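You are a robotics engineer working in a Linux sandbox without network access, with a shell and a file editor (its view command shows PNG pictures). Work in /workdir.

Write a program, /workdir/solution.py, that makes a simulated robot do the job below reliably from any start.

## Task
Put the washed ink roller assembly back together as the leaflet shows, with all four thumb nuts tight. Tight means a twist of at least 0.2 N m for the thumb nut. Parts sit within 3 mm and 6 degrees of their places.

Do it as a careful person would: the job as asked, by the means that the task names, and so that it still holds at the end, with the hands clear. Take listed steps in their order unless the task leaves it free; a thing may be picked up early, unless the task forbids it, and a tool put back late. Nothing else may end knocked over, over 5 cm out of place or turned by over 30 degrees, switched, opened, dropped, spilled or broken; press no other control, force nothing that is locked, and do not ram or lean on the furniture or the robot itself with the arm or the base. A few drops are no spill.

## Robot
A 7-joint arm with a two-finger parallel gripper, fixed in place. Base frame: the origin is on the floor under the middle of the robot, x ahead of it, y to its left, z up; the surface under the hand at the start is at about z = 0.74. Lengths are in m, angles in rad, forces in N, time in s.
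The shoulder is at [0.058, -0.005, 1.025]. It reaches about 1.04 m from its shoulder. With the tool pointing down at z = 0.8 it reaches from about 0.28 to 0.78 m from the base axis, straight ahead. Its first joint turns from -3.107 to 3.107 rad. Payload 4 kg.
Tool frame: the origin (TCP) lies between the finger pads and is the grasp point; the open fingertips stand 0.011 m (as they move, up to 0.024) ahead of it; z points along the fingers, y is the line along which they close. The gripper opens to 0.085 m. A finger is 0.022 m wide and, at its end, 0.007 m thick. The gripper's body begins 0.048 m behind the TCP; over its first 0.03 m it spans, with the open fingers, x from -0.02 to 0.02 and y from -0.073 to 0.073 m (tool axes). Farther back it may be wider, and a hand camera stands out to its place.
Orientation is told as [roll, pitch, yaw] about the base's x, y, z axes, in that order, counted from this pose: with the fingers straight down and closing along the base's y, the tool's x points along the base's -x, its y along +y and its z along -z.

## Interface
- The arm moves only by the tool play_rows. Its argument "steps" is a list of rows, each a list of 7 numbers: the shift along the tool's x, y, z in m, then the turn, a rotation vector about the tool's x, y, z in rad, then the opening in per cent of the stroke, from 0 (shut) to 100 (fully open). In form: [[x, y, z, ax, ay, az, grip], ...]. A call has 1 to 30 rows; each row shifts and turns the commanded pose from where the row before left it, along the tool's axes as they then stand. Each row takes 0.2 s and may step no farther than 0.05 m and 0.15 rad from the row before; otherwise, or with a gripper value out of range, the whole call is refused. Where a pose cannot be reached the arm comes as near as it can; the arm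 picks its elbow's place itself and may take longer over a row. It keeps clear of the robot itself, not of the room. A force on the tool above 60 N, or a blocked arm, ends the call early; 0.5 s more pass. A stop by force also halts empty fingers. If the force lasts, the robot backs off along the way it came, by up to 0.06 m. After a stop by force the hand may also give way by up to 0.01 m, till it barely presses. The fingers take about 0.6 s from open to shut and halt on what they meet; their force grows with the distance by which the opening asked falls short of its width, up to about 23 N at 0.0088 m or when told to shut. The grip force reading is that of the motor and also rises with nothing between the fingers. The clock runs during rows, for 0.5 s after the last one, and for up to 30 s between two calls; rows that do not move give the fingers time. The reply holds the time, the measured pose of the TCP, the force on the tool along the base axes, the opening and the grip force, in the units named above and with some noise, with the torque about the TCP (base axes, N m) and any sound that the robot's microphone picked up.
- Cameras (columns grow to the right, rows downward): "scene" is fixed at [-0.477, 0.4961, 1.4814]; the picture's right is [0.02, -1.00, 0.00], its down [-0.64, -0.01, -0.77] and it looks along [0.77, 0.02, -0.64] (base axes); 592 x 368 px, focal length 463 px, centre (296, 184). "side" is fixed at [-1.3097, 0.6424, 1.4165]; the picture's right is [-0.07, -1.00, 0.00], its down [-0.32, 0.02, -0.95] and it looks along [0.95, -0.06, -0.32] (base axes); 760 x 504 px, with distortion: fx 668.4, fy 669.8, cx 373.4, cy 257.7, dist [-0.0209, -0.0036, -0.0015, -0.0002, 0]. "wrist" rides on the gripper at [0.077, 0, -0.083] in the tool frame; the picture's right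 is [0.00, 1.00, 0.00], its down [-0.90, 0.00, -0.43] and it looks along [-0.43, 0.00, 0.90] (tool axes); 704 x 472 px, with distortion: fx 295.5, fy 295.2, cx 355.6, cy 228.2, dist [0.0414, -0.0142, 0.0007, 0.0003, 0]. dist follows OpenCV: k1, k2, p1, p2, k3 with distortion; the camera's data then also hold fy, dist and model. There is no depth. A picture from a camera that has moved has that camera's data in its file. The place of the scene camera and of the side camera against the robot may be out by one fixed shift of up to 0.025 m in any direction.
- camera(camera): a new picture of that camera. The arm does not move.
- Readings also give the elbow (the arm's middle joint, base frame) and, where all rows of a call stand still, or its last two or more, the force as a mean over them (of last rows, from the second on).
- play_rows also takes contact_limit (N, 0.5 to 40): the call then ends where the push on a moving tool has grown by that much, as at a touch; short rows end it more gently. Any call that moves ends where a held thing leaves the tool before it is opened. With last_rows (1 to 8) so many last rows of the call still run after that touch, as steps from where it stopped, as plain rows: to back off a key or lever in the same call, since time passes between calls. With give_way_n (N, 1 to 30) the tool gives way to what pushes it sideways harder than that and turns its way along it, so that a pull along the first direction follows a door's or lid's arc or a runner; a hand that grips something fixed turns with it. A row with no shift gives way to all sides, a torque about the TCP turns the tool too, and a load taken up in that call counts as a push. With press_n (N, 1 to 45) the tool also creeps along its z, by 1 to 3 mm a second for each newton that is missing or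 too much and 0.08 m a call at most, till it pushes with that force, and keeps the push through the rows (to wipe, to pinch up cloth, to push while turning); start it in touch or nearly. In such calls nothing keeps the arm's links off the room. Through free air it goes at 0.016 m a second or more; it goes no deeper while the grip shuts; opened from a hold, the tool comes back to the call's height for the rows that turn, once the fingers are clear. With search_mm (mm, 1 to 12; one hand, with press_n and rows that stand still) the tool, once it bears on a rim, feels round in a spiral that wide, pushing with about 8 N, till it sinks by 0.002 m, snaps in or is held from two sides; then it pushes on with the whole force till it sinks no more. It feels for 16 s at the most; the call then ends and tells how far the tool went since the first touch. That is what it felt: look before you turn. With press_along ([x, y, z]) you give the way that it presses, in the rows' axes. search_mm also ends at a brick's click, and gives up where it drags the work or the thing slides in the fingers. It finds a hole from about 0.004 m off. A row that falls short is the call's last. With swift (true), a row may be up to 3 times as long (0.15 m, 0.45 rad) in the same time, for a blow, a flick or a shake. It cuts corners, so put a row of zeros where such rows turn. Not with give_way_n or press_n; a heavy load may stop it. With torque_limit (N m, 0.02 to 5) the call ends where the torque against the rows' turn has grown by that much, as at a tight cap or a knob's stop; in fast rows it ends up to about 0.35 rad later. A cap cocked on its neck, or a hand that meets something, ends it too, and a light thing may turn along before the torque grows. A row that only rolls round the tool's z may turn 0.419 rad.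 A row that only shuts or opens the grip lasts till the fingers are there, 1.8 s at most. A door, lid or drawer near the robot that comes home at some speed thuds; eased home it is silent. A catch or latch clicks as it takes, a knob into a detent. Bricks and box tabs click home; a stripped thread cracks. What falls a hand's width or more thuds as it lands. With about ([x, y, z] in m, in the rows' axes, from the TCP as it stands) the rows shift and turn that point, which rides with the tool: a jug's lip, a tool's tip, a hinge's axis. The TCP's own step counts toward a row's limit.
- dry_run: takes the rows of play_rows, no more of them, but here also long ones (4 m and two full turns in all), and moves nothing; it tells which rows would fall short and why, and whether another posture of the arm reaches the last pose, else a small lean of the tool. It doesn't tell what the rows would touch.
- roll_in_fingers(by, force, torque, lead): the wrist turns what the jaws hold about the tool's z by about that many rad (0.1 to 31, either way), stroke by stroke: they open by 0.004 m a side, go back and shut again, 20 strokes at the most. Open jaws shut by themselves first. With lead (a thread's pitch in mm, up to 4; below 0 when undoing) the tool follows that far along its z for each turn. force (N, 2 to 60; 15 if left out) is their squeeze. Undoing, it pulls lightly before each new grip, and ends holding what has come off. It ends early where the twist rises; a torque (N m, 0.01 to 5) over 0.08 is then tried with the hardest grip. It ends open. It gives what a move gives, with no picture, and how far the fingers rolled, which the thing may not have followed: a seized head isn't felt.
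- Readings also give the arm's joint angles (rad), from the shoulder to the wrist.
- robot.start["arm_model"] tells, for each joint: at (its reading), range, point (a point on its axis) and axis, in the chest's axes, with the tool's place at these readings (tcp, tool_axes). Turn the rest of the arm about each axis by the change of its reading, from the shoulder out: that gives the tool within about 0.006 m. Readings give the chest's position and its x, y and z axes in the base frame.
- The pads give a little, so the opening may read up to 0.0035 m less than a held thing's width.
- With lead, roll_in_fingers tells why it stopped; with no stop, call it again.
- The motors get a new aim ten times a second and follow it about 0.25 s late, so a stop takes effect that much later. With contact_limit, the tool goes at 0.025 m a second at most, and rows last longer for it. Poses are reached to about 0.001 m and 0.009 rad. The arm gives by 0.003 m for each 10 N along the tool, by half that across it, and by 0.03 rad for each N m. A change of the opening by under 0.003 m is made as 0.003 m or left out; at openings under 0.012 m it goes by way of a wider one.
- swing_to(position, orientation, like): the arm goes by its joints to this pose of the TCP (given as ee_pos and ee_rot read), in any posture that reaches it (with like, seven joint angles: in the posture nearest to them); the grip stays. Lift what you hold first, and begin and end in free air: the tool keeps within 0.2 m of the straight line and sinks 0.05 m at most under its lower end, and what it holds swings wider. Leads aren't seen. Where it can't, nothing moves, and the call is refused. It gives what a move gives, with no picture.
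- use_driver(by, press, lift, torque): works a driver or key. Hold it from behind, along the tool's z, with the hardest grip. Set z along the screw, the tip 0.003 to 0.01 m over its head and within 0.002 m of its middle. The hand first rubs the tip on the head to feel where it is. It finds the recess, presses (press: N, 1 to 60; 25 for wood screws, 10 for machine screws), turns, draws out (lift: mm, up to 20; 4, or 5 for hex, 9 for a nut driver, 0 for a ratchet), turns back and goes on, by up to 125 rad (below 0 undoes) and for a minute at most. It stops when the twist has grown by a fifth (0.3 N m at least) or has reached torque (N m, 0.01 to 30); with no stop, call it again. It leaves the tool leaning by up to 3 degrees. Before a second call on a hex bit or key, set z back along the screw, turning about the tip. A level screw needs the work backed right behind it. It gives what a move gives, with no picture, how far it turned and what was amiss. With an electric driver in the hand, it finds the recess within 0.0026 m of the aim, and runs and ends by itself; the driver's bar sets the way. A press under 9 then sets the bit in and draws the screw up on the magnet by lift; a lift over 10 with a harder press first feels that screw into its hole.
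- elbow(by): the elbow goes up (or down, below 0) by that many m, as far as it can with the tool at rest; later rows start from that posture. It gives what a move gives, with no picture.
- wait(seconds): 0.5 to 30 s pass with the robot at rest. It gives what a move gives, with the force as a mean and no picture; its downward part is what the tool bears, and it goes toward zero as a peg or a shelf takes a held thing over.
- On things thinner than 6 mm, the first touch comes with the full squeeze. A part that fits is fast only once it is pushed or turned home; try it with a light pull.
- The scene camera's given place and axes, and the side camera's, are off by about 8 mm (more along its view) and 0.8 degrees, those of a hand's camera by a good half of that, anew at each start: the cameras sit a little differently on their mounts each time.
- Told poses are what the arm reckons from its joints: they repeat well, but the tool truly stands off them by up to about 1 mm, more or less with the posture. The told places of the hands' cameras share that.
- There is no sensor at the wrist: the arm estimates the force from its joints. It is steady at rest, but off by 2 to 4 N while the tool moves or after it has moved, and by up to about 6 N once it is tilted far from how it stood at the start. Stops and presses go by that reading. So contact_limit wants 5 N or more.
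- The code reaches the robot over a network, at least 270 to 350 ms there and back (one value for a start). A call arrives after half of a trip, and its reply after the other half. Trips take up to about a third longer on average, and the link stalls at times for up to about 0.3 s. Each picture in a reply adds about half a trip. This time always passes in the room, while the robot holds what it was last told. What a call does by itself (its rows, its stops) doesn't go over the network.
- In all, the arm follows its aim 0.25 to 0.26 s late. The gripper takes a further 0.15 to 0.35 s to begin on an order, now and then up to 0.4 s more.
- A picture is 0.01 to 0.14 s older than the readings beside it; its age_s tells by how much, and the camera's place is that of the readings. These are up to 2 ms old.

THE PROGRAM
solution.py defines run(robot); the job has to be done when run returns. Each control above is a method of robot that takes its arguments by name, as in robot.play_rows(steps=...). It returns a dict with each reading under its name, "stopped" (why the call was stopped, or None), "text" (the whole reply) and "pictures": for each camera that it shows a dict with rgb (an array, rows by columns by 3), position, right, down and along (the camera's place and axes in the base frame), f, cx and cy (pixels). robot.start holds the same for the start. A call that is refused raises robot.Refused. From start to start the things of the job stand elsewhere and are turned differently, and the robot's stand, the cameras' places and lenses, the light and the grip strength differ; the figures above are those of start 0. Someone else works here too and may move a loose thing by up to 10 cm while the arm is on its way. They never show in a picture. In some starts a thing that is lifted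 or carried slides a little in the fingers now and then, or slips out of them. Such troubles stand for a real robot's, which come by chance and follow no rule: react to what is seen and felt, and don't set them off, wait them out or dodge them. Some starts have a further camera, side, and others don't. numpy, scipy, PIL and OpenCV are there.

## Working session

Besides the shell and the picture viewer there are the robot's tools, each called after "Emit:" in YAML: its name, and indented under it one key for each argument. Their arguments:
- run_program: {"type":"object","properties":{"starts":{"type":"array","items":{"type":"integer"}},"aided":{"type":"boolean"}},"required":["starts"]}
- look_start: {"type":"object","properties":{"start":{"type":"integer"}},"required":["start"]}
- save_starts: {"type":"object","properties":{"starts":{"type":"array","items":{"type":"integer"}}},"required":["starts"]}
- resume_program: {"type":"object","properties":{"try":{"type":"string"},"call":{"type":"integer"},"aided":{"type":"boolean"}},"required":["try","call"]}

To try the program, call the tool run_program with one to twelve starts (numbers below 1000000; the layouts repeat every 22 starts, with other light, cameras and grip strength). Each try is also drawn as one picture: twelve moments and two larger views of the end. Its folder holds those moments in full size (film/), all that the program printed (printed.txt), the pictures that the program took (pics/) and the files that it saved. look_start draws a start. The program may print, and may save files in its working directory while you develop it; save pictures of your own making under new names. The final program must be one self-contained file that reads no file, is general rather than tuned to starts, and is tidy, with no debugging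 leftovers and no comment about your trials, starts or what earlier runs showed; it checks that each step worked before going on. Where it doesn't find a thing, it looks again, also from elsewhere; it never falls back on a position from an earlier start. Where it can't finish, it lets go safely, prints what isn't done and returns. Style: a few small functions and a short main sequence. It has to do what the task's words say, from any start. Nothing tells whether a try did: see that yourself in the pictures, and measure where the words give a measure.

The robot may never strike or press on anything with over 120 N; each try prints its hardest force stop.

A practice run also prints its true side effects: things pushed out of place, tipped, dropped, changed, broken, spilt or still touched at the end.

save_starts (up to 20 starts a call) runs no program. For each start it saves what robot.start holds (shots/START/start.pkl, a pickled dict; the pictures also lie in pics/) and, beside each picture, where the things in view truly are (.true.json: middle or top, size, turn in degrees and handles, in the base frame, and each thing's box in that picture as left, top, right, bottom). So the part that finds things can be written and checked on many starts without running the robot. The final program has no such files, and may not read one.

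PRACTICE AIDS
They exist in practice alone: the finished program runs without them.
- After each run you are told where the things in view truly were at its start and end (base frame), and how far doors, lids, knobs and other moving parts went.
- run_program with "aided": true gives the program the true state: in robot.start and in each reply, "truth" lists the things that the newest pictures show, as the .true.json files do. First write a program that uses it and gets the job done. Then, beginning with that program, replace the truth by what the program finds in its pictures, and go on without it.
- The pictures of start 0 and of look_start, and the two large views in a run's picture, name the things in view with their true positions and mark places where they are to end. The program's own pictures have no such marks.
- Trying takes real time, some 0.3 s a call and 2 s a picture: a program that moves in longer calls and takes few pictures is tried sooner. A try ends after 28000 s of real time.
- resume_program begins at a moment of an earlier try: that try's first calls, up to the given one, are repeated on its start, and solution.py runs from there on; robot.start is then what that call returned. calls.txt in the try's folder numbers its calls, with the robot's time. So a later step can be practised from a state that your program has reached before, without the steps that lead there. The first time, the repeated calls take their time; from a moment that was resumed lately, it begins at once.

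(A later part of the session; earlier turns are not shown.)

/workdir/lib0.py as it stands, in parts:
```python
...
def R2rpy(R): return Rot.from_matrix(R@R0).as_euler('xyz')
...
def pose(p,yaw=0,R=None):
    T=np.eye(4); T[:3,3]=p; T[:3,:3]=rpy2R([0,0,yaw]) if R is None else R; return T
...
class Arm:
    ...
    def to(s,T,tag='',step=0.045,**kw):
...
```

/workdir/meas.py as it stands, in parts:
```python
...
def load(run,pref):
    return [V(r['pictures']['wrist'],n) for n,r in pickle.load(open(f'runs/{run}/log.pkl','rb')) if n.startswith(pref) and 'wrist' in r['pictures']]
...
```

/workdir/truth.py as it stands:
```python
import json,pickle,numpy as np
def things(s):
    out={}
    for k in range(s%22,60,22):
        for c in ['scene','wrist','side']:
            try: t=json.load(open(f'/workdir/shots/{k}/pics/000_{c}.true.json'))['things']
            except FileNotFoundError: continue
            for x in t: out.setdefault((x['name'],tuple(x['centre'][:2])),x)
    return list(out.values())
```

Emit:
run_program:
  starts: [2,6,13,20]
  aided: true

```text
start 2: the program ran to its end; ended at 39 s after 23 calls; force stops 0; side effects: none; picture: runs/007_start2/film.png
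truly, at the start (base frame, m): roller frame middle [0.42, 0.506, 0.789], turned -137.0 degrees; drip pan middle [0.334, 0.336, 0.748], turned -105.0 degrees; bronze bearing middle [0.252, 0.521, 0.758], turned 134.0 degrees; bronze bearing middle [0.115, 0.599, 0.758], turned 90.0 degrees; nylon bearing middle [0.281, 0.449, 0.758], turned 101.0 degrees; nylon bearing middle [0.287, 0.708, 0.758], turned 118.0 degrees; bronze bearing middle [0.095, 0.545, 0.758], turned -32.0 degrees; bronze bearing middle [0.237, 0.386, 0.758], turned -115.0 degrees; rubber roller middle [0.548, 0.251, 0.769], turned -31.0 degrees; copper roller middle [0.586, 0.316, 0.769], turned -31.0 degrees; rubber roller middle [0.509, 0.187, 0.769], turned -31.0 degrees; keeper bar middle [0.263, 0.793, 0.745], turned 147.0 degrees; keeper bar middle [0.002, 0.757, 0.745], turned 112.0 degrees; thumb nut middle [0.173, 0.616, 0.747], turned -95.0 degrees; thumb nut middle [0.099, 0.659, 0.747], turned 166.0 degrees; thumb nut middle [0.544, 0.45, 0.747], turned 123.0 degrees
truly, at the end (base frame, m): roller frame middle [0.42, 0.506, 0.789], turned -137.0 degrees; drip pan middle [0.334, 0.336, 0.748], turned -105.0 degrees; bronze bearing middle [0.252, 0.521, 0.758], turned 134.0 degrees; bronze bearing middle [0.115, 0.599, 0.758], turned 90.0 degrees; nylon bearing middle [0.281, 0.449, 0.758], turned 101.0 degrees; nylon bearing middle [0.287, 0.708, 0.758], turned 118.0 degrees; bronze bearing middle [0.095, 0.545, 0.758], turned -32.0 degrees; bronze bearing middle [0.237, 0.386, 0.758], turned -115.0 degrees; rubber roller middle [0.548, 0.251, 0.769], turned -31.0 degrees; copper roller middle [0.586, 0.316, 0.769], turned -31.0 degrees; rubber roller middle [0.509, 0.187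, 0.769], turned -31.0 degrees; keeper bar middle [0.263, 0.793, 0.745], turned 147.0 degrees; keeper bar middle [0.002, 0.757, 0.745], turned 112.0 degrees; thumb nut middle [0.173, 0.616, 0.747], turned -95.0 degrees; thumb nut middle [0.099, 0.659, 0.747], turned 166.0 degrees; thumb nut middle [0.544, 0.45, 0.747], turned 123.0 degrees
[1.627, 0.693, -0.611, 0.986, 0.372, 1.559, 1.346] None
[1.309, 0.677, -0.539, 0.99, 0.328, 1.545, 1.37] None
[0.988, 0.665, -0.464, 0.991, 0.276, 1.538, 1.398] None
[0.672, 0.653, -0.386, 0.995, 0.227, 1.529, 1.435] None
[0.379, 0.641, -0.265, 0.993, 0.155, 1.522, 1.473] None
[0.065, 0.635, -0.183, 0.99, 0.101, 1.525, 1.513] None
0 [0.7, 0.74, -0.588, 1.232, 0.401, 1.288, 2.033] None
1 [1.082, 0.819, -0.283, 1.063, 0.454, 1.391, 1.126] None
2 [0.667, 0.642, -0.328, 1.347, 0.023, 1.016, 0.813] None
3 [1.063, 0.712, 0.208, 1.162, -0.077, 1.203, -0.714] None
4 [1.14, 0.703, 0.48, 1.232, -0.316, 1.276, -1.81] None

start 6: the program ran to its end; ended at 44 s after 24 calls; force stops 0; side effects: none; picture: runs/007_start6/film.png
truly, at the start (base frame, m): roller frame middle [0.598, 0.019, 0.789], turned -170.0 degrees; drip pan middle [0.411, 0.044, 0.748], turned -43.0 degrees; bronze bearing middle [0.562, 0.202, 0.758], turned 160.0 degrees; bronze bearing middle [0.44, 0.142, 0.758], turned 115.0 degrees; nylon bearing middle [0.64, 0.25, 0.758], turned 29.0 degrees; nylon bearing middle [0.827, 0.271, 0.758], turned 79.0 degrees; bronze bearing middle [0.456, 0.285, 0.758], turned 97.0 degrees; bronze bearing middle [0.602, 0.393, 0.758], turned 42.0 degrees; rubber roller middle [0.491, -0.245, 0.769], turned -90.0 degrees; copper roller middle [0.566, -0.245, 0.769], turned -90.0 degrees; rubber roller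 middle [0.416, -0.245, 0.769], turned -90.0 degrees; keeper bar middle [0.555, 0.329, 0.745], turned -79.0 degrees; keeper bar middle [0.454, 0.522, 0.745], turned 78.0 degrees; thumb nut middle [0.684, 0.444, 0.747], turned -91.0 degrees; thumb nut middle [0.483, 0.43, 0.747], turned -79.0 degrees; thumb nut middle [0.561, -0.388, 0.747], turned 127.0 degrees
truly, at the end (base frame, m): roller frame middle [0.598, 0.019, 0.789], turned -170.0 degrees; drip pan middle [0.411, 0.044, 0.748], turned -43.0 degrees; bronze bearing middle [0.562, 0.202, 0.758], turned 160.0 degrees; bronze bearing middle [0.44, 0.142, 0.758], turned 115.0 degrees; nylon bearing middle [0.64, 0.25, 0.758], turned 29.0 degrees; nylon bearing middle [0.827, 0.271, 0.758], turned 79.0 degrees; bronze bearing middle [0.456, 0.285, 0.758], turned 97.0 degrees; bronze bearing middle [0.602, 0.393, 0.758], turned 42.0 degrees; rubber roller middle [0.491, -0.245, 0.769], turned -90.0 degrees; copper roller middle [0.566, -0.245, 0.769], turned -90.0 degrees; rubber roller middle [0.416, -0.245, 0.769], turned -90.0 degrees; keeper bar middle [0.555, 0.329, 0.745], turned -79.0 degrees; keeper bar middle [0.454, 0.522, 0.745], turned 78.0 degrees; thumb nut middle [0.684, 0.444, 0.747], turned -91.0 degrees; thumb nut middle [0.483, 0.43, 0.747], turned -79.0 degrees; thumb nut middle [0.561, -0.388, 0.747], turned 127.0 degrees
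[-1.925, -0.667, -2.613, 0.984, -0.314, 1.564, 1.813] None
[-2.241, -0.677, -2.527, 0.988, -0.372, 1.574, 1.843] None
[-2.55, -0.698, -2.423, 0.984, -0.44, 1.593, 1.881] None
[-2.882, -0.71, -2.37, 0.981, -0.475, 1.607, 1.899] None
[-3.061, -0.97, -1.583, 0.974, -1.052, 1.885, 2.173] None
[-3.061, -0.97, -1.585, 0.977, -1.051, 1.883, 2.171] None
0 [-2.032, -0.84, -1.785, 1.56, -0.824, 1.419, 3.051] None
1 [-1.845, -1.065, -1.637, 1.412, -0.833, 1.47, 2.049] None
2 [-2.14, -0.904, -1.635, 1.646, -1.141, 1.518, 1.775] None
3 [-2.101, -1.157, -1.374, 1.475, -1.176, 1.693, 0.113] None
4 [-2.152, -1.141, -1.379, 1.529, -1.136, 1.758, -1.084] None

start 13: the program ran to its end; ended at 39 s after 23 calls; force stops 0; side effects: none; picture: runs/007_start13/film.png
truly, at the start (base frame, m): roller frame middle [0.354, 0.472, 0.789], turned -50.0 degrees; drip pan middle [0.303, 0.288, 0.748], turned 12.0 degrees; bronze bearing middle [0.474, 0.517, 0.758], turned 166.0 degrees; bronze bearing middle [0.237, 0.598, 0.758], turned -92.0 degrees; nylon bearing middle [0.351, 0.839, 0.758], turned -47.0 degrees; nylon bearing middle [0.167, 0.51, 0.758], turned -93.0 degrees; bronze bearing middle [0.103, 0.686, 0.758], turned -19.0 degrees; bronze bearing middle [0.277, 0.379, 0.758], turned 128.0 degrees; rubber roller middle [0.524, 0.26, 0.769], turned -59.0 degrees; copper roller middle [0.588, 0.299, 0.769], turned -59.0 degrees; rubber roller middle [0.46, 0.222, 0.769], turned -59.0 degrees; keeper bar middle [0.127, 0.627, 0.745], turned 138.0 degrees; keeper bar middle [0.082, 0.517, 0.745], turned 51.0 degrees; thumb nut middle [-0.02, 0.733, 0.747], turned -160.0 degrees; thumb nut middle [0.087, 0.808, 0.747], turned 108.0 degrees; thumb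 nut middle [0.406, 0.143, 0.747], turned -109.0 degrees
truly, at the end (base frame, m): roller frame middle [0.354, 0.472, 0.789], turned -50.0 degrees; drip pan middle [0.303, 0.288, 0.748], turned 12.0 degrees; bronze bearing middle [0.474, 0.517, 0.758], turned 166.0 degrees; bronze bearing middle [0.237, 0.598, 0.758], turned -92.0 degrees; nylon bearing middle [0.351, 0.839, 0.758], turned -47.0 degrees; nylon bearing middle [0.167, 0.51, 0.758], turned -93.0 degrees; bronze bearing middle [0.103, 0.686, 0.758], turned -19.0 degrees; bronze bearing middle [0.277, 0.379, 0.758], turned 128.0 degrees; rubber roller middle [0.524, 0.26, 0.769], turned -59.0 degrees; copper roller middle [0.588, 0.299, 0.769], turned -59.0 degrees; rubber roller middle [0.46, 0.222, 0.769], turned -59.0 degrees; keeper bar middle [0.127, 0.627, 0.745], turned 138.0 degrees; keeper bar middle [0.082, 0.517, 0.745], turned 51.0 degrees; thumb nut middle [-0.02, 0.733, 0.747], turned -160.0 degrees; thumb nut middle [0.087, 0.808, 0.747], turned 108.0 degrees; thumb nut middle [0.406, 0.143, 0.747], turned -109.0 degrees
[1.749, 0.648, -0.29, 0.981, 0.175, 1.538, 1.463] None
[1.447, 0.634, -0.183, 0.995, 0.11, 1.522, 1.501] None
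[1.14, 0.627, -0.084, 1.0, 0.044, 1.517, 1.548] None
[0.827, 0.621, -0.012, 1.005, 0.002, 1.513, 1.567] None
[0.529, 0.62, 0.101, 1.007, -0.065, 1.517, 1.614] None
[0.236, 0.625, 0.213, 1.004, -0.126, 1.524, 1.653] None
0 [0.885, 0.534, -0.281, 1.511, 0.159, 1.117, 2.169] None
1 [1.312, 0.648, 0.023, 1.363, 0.244, 1.213, 1.196] None
2 [0.906, 0.475, 0.009, 1.602, -0.237, 0.93, 1.031] None
3 [1.342, 0.597, 0.541, 1.443, -0.264, 1.11, -0.553] None
4 [1.45, 0.635, 0.852, 1.508, -0.492, 1.222, -1.613] None

start 20: the program ran to its end; ended at 35 s after 23 calls; force stops 0; side effects: none; picture: runs/007_start20/film.png
truly, at the start (base frame, m): roller frame middle [0.434, 0.571, 0.789], turned 133.0 degrees; drip pan middle [0.366, 0.387, 0.748], turned 66.0 degrees; bronze bearing middle [0.291, 0.53, 0.758], turned -45.0 degrees; bronze bearing middle [0.068, 0.721, 0.758], turned -155.0 degrees; nylon bearing middle [0.596, 0.518, 0.758], turned 48.0 degrees; nylon bearing middle [0.284, 0.446, 0.758], turned -25.0 degrees; bronze bearing middle [0.221, 0.533, 0.758], turned -45.0 degrees; bronze bearing middle [0.305, 0.636, 0.758], turned 36.0 degrees; rubber roller middle [0.566, 0.348, 0.769], turned -45.0 degrees; copper roller middle [0.619, 0.401, 0.769], turned -45.0 degrees; rubber roller middle [0.513, 0.295, 0.769], turned -45.0 degrees; keeper bar middle [0.307, 0.776, 0.745], turned 172.0 degrees; keeper bar middle [0.116, 0.674, 0.745], turned -66.0 degrees; thumb nut middle [0.176, 0.621, 0.747], turned -90.0 degrees; thumb nut middle [0.266, 0.666, 0.747], turned -166.0 degrees; thumb nut middle [0.455, 0.241, 0.747], turned 79.0 degrees
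truly, at the end (base frame, m): roller frame middle [0.434, 0.571, 0.789], turned 133.0 degrees; drip pan middle [0.366, 0.387, 0.748], turned 66.0 degrees; bronze bearing middle [0.291, 0.53, 0.758], turned -45.0 degrees; bronze bearing middle [0.068, 0.721, 0.758], turned -155.0 degrees; nylon bearing middle [0.596, 0.518, 0.758], turned 48.0 degrees; nylon bearing middle [0.284, 0.446, 0.758], turned -25.0 degrees; bronze bearing middle [0.221, 0.533, 0.758], turned -45.0 degrees; bronze bearing middle [0.305, 0.636, 0.758], turned 36.0 degrees; rubber roller middle [0.566, 0.348, 0.769], turned -45.0 degrees; copper roller middle [0.619, 0.401, 0.769], turned -45.0 degrees; rubber roller middle [0.513, 0.295, 0.769], turned -45.0 degrees; keeper bar middle [0.307, 0.776, 0.745], turned 172.0 degrees; keeper bar middle [0.116, 0.674, 0.745], turned -66.0 degrees; thumb nut middle [0.176, 0.621, 0.747], turned -90.0 degrees; thumb nut middle [0.266, 0.666, 0.747], turned -166.0 degrees; thumb nut middle [0.455, 0.241, 0.747], turned 79.0 degrees
[1.801, 0.675, -0.503, 0.983, 0.309, 1.55, 1.382] None
[1.475, 0.663, -0.435, 0.99, 0.26, 1.536, 1.412] None
[1.169, 0.649, -0.332, 0.991, 0.188, 1.527, 1.454] None
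[0.855, 0.642, -0.255, 0.991, 0.148, 1.527, 1.484] None
[0.541, 0.634, -0.173, 0.997, 0.096, 1.518, 1.51] None
[0.248, 0.63, -0.058, 0.995, 0.03, 1.52, 1.555] None
0 [0.864, 0.866, -0.428, 0.925, 0.325, 1.414, 2.143] None
1 [1.18, 0.983, -0.148, 0.705, 0.367, 1.536, 1.271] None
2 [0.798, 0.775, -0.223, 1.075, -0.021, 1.141, 0.838] None
3 [1.089, 0.885, 0.264, 0.824, -0.145, 1.379, -0.7] None
4 [1.124, 0.864, 0.48, 0.915, -0.36, 1.433, -1.854] None
```

```bash
cd /workdir; python3 - <<'E'
from truth import *
for s in range(40):
    d=pickle.load(open(f'shots/{s}/start.pkl','rb')); q=d['joint angles']; p=d['ee_pos']
    if q[1]<0.1 or q[6]<1 or q[5]<0 or abs(q[2])>1.2: print(s,q,round(np.arctan2(p[1],p[0]-.06),2),round(np.hypot(p[1],p[0]-.06),2),p[2])
E
cat lib0.py > solution.py; cat >> solution.py <<'E'
def polar(r,az,z): return np.array([0.06+r*np.cos(az),r*np.sin(az),z])
def run(robot):
    a=Arm(robot); p=robot.start['ee_pos']; az=np.arctan2(p[1],p[0]-.06)
    for r,z,rel in [(0.5,1.1,-1.57),(0.4,1.1,-1.57),(0.33,1.1,-1.57),(0.4,1.1,-0.5)]:
        T=pose(polar(r,az,z),az+rel)
        try:
            o=robot.swing_to(position=T[:3,3].tolist(),orientation=R2rpy(T[:3,:3]).tolist(),like=[az,0.3,0,1.4,0,1.4,np.pi+rel])
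            print(r,z,rel,o['joint angles'],o['clock'],o['stopped'])
        except robot.Refused as e: print(r,z,rel,e)
    T=pose(polar(0.56,0.8,1.04),0.8-1.57)
    o=robot.swing_to(position=T[:3,3].tolist(),orientation=R2rpy(T[:3,:3]).tolist(),like=[0.8,0.62,0,1.0,0,1.5,1.57]); a.r=o; a.cmd=T
    print(o['joint angles'],o['clock'])
    for az in np.arange(1.0,2.4,0.2):
        a.to(pose(polar(0.56,az,1.04),az-1.57),'az%.1f'%az); print(a.r['joint angles'])
    print(robot.dry_run(steps=[[0,0.5,0,0,0,0,100]]))
E
```

```text
6 [-2.421, -0.712, -1.401, 1.557, -0.709, 1.689, -2.173] -0.16 0.39 1.0633
10 [-0.108, 0.466, 0.599, 1.281, -0.257, 1.471, -2.459] -0.47 0.49 1.0563
18 [1.176, 0.089, -0.002, 1.607, 0.0, 1.445, 1.963] 1.18 0.35 1.0951
22 [-0.482, 0.442, -1.232, 1.398, 0.415, 1.588, 2.431] 0.3 0.4 1.106
23 [-0.731, 0.677, -1.604, 1.477, 0.681, 1.663, 2.334] 0.12 0.4 1.0804
25 [0.04, 0.503, 0.705, 1.37, -0.323, 1.384, -2.478] -0.39 0.49 1.0217
31 [-0.677, 0.422, -1.463, 1.452, 0.421, 1.634, 2.395] 0.29 0.36 1.124
32 [0.216, 0.387, 0.845, 1.527, -0.293, 1.358, -2.489] -0.36 0.44 1.0352
36 [0.113, 0.213, 0.382, 1.494, -0.08, 1.45, -2.873] -0.18 0.4 1.0876
```

Emit:
run_program:
  starts: [6,25]

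```text
start 6: the program ran to its end; ended at 35 s after 13 calls; force stops 0; side effects: none; picture: runs/008_start6/film.png
truly, at the start (base frame, m): roller frame middle [0.598, 0.019, 0.789], turned -170.0 degrees; drip pan middle [0.411, 0.044, 0.748], turned -43.0 degrees; bronze bearing middle [0.562, 0.202, 0.758], turned 160.0 degrees; bronze bearing middle [0.44, 0.142, 0.758], turned 115.0 degrees; nylon bearing middle [0.64, 0.25, 0.758], turned 29.0 degrees; nylon bearing middle [0.827, 0.271, 0.758], turned 79.0 degrees; bronze bearing middle [0.456, 0.285, 0.758], turned 97.0 degrees; bronze bearing middle [0.602, 0.393, 0.758], turned 42.0 degrees; rubber roller middle [0.491, -0.245, 0.769], turned -90.0 degrees; copper roller middle [0.566, -0.245, 0.769], turned -90.0 degrees; rubber roller middle [0.416, -0.245, 0.769], turned -90.0 degrees; keeper bar middle [0.555, 0.329, 0.745], turned -79.0 degrees; keeper bar middle [0.454, 0.522, 0.745], turned 78.0 degrees; thumb nut middle [0.684, 0.444, 0.747], turned -91.0 degrees; thumb nut middle [0.483, 0.43, 0.747], turned -79.0 degrees; thumb nut middle [0.561, -0.388, 0.747], turned 127.0 degrees
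truly, at the end (base frame, m): roller frame middle [0.598, 0.019, 0.789], turned -170.0 degrees; drip pan middle [0.411, 0.044, 0.748], turned -43.0 degrees; bronze bearing middle [0.562, 0.202, 0.758], turned 160.0 degrees; bronze bearing middle [0.44, 0.142, 0.758], turned 115.0 degrees; nylon bearing middle [0.64, 0.25, 0.758], turned 29.0 degrees; nylon bearing middle [0.827, 0.271, 0.758], turned 79.0 degrees; bronze bearing middle [0.456, 0.285, 0.758], turned 97.0 degrees; bronze bearing middle [0.602, 0.393, 0.758], turned 42.0 degrees; rubber roller middle [0.491, -0.245, 0.769], turned -90.0 degrees; copper roller middle [0.566, -0.245, 0.769], turned -90.0 degrees; rubber roller middle [0.416, -0.245, 0.769], turned -90.0 degrees; keeper bar middle [0.555, 0.329, 0.745], turned -79.0 degrees; keeper bar middle [0.454, 0.522, 0.745], turned 78.0 degrees; thumb nut middle [0.684, 0.444, 0.747], turned -91.0 degrees; thumb nut middle [0.483, 0.43, 0.747], turned -79.0 degrees; thumb nut middle [0.561, -0.388, 0.747], turned 127.0 degrees
0.5 1.1 -1.57 [-0.021, 0.457, 0.262, 1.1, -0.12, 1.597, 1.663] 12.0 None
0.4 1.1 -1.57 [-0.225, 0.209, -0.075, 1.447, 0.012, 1.484, 1.56] 14.0 None
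0.33 1.1 -1.57 [-0.239, 0.044, -0.077, 1.641, 0.0, 1.456, 1.574] 15.6 None
0.4 1.1 -0.5 [-0.222, 0.213, -0.073, 1.442, 0.014, 1.491, 2.627] 19.7 None
[0.778, 0.63, -0.044, 0.991, 0.026, 1.524, 1.56] 23.9
az1.0    t=25.4 [0.3621 0.4714 1.0409] err [-0.5  0.2  0.9] [-3. -1. -1.] F [0.9, -0.7, -0.1] op 0.0853 0.1  []
[0.948, 0.63, -0.11, 0.991, 0.066, 1.524, 1.531]
az1.2    t=26.9 [0.2623 0.5216 1.0398] err [-0.6 -0.3 -0.2] [ 3. -3. -3.] F [0.7, -1.0, 0.6] op 0.0853 0.1  []
[1.133, 0.628, -0.141, 1.002, 0.084, 1.513, 1.517]
az1.4    t=28.4 [0.1556 0.552  1.0401] err [0.4 0.1 0.1] [-3. -5. -3.] F [0.3, 1.9, -0.9] op 0.0853 0.1  []
[1.302, 0.639, -0.209, 0.991, 0.129, 1.525, 1.491]
az1.6    t=29.9 [0.0434 0.5599 1.04  ] err [-0.2  0.1  0. ] [-2. -2.  2.] F [0.0, 1.6, 0.7] op 0.0853 0.0  []
[1.489, 0.641, -0.239, 0.99, 0.145, 1.527, 1.485]
az1.8    t=31.4 [-0.0681  0.5452  1.0401] err [-0.9 -0.2  0.1] [ 3. -4.  2.] F [1.0, -0.4, -0.3] op 0.0853 0.1  []
[1.66, 0.644, -0.307, 0.993, 0.188, 1.525, 1.457]
az2.0    t=32.9 [-0.1732  0.509   1.0398] err [-0.2 -0.2 -0.2] [ 2. -4.  1.] F [-0.9, 0.6, -0.4] op 0.0853 0.1  []
[1.794, 0.667, -0.457, 0.988, 0.279, 1.541, 1.401]
az2.2    t=34.4 [-0.2693  0.4532  1.0394] err [ 0.3  0.4 -0.6] [ 2. -3. -3.] F [-0.8, 0.1, -1.2] op 0.0853 0.0  []
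[1.88, 0.728, -0.757, 0.981, 0.478, 1.587, 1.283]
{'stopped': None, 'text': "would fall short: row 1 (row 1: the arm would meet the robot's body; short by 0.45 m and 0.0 rad; no clear posture reaches the last pose from here)", 'would fall short': "row 1 (row 1: the arm would meet the robot's body; short by 0.45 m and 0.0 rad; no clear posture reaches the last pose from here)", 'pictures': {}}

start 25: the program ran to its end; ended at 37 s after 13 calls; force stops 0; side effects: none; picture: runs/008_start25/film.png
truly, at the start (base frame, m): roller frame middle [0.582, 0.198, 0.789], turned 150.0 degrees; drip pan middle [0.512, 0.03, 0.748], turned -29.0 degrees; bronze bearing middle [0.22, 0.478, 0.758], turned -162.0 degrees; bronze bearing middle [0.308, 0.287, 0.758], turned -171.0 degrees; nylon bearing middle [0.418, 0.079, 0.758], turned 8.0 degrees; nylon bearing middle [0.444, 0.317, 0.758], turned -3.0 degrees; bronze bearing middle [0.383, 0.431, 0.758], turned 112.0 degrees; bronze bearing middle [0.346, 0.512, 0.758], turned -145.0 degrees; rubber roller middle [0.763, -0.02, 0.769], turned -39.0 degrees; copper roller middle [0.81, 0.038, 0.769], turned -39.0 degrees; rubber roller middle [0.716, -0.078, 0.769], turned -39.0 degrees; keeper bar middle [0.219, 0.341, 0.745], turned -86.0 degrees; keeper bar middle [0.47, 0.558, 0.745], turned -176.0 degrees; thumb nut middle [0.347, 0.393, 0.747], turned -9.0 degrees; thumb nut middle [0.399, 0.187, 0.747], turned 8.0 degrees; thumb nut middle [0.634, -0.109, 0.747], turned 164.0 degrees
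truly, at the end (base frame, m): roller frame middle [0.582, 0.198, 0.789], turned 150.0 degrees; drip pan middle [0.512, 0.03, 0.748], turned -29.0 degrees; bronze bearing middle [0.22, 0.478, 0.758], turned -162.0 degrees; bronze bearing middle [0.308, 0.287, 0.758], turned -171.0 degrees; nylon bearing middle [0.418, 0.079, 0.758], turned 8.0 degrees; nylon bearing middle [0.444, 0.317, 0.758], turned -3.0 degrees; bronze bearing middle [0.383, 0.431, 0.758], turned 112.0 degrees; bronze bearing middle [0.346, 0.512, 0.758], turned -145.0 degrees; rubber roller middle [0.763, -0.02, 0.769], turned -39.0 degrees; copper roller middle [0.81, 0.038, 0.769], turned -39.0 degrees; rubber roller middle [0.716, -0.078, 0.769], turned -39.0 degrees; keeper bar middle [0.219, 0.341, 0.745], turned -86.0 degrees; keeper bar middle [0.47, 0.558, 0.745], turned -176.0 degrees; thumb nut middle [0.347, 0.393, 0.747], turned -9.0 degrees; thumb nut middle [0.399, 0.187, 0.747], turned 8.0 degrees; thumb nut middle [0.634, -0.109, 0.747], turned 164.0 degrees
0.5 1.1 -1.57 [-0.255, 0.459, 0.237, 1.096, -0.101, 1.599, 1.653] 12.8 None
0.4 1.1 -1.57 [-0.394, 0.208, -0.003, 1.447, -0.003, 1.487, 1.578] 14.7 None
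0.33 1.1 -1.57 [-0.534, 0.045, -0.15, 1.639, 0.003, 1.457, 1.573] 16.3 None
0.4 1.1 -0.5 [-0.422, 0.213, -0.044, 1.443, 0.007, 1.491, 2.637] 20.4 None
[0.775, 0.625, -0.049, 1.0, 0.03, 1.517, 1.553] 24.7
az1.0    t=26.2 [0.3623 0.4715 1.0396] err [-0.3  0.3 -0.4] [ 1. -3.  1.] F [0.1, 1.8, -0.1] op 0.0853 0.0  []
[0.942, 0.628, -0.117, 0.998, 0.07, 1.515, 1.531]
az1.2    t=27.6 [0.2626 0.5224 1.0398] err [-0.3  0.5 -0.2] [ 1. -6. -2.] F [0.2, 0.7, -1.7] op 0.0853 0.0  []
[1.133, 0.63, -0.148, 0.998, 0.094, 1.515, 1.513]
az1.4    t=29.4 [0.1546 0.5518 1.0396] err [-0.6 -0.1 -0.4] [ 3. -1.  0.] F [-0.3, 3.1, -0.1] op 0.0853 0.1  []
[1.295, 0.634, -0.22, 1.0, 0.131, 1.515, 1.492]
az1.6    t=30.8 [0.0439 0.5594 1.0399] err [ 0.3 -0.4 -0.1] [ 0. -5. -2.] F [2.3, 2.6, 1.1] op 0.0853 0.1  []
[1.484, 0.639, -0.251, 0.995, 0.155, 1.522, 1.475]
az1.8    t=32.3 [-0.0668  0.5455  1.0401] err [0.4 0.1 0.1] [ 1. -3.  0.] F [1.9, 1.4, -1.8] op 0.0853 0.0  []
[1.651, 0.648, -0.319, 0.991, 0.195, 1.529, 1.454]
az2.0    t=34.6 [-0.1724  0.5094  1.0401] err [0.6 0.2 0.1] [-1.  3. -4.] F [1.6, 1.6, 1.2] op 0.0853 0.1  []
[1.803, 0.661, -0.424, 0.988, 0.253, 1.538, 1.414]
az2.2    t=36.0 [-0.269   0.4533  1.0397] err [ 0.6  0.5 -0.3] [ 3. -4. -2.] F [0.7, 2.2, -1.3] op 0.0853 0.0  []
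[1.89, 0.721, -0.728, 0.981, 0.461, 1.581, 1.293]
{'stopped': None, 'text': "would fall short: row 1 (row 1: the arm would meet the robot's body; short by 0.45 m and 0.0 rad; no clear posture reaches the last pose from here)", 'would fall short': "row 1 (row 1: the arm would meet the robot's body; short by 0.45 m and 0.0 rad; no clear posture reaches the last pose from here)", 'pictures': {}}
```

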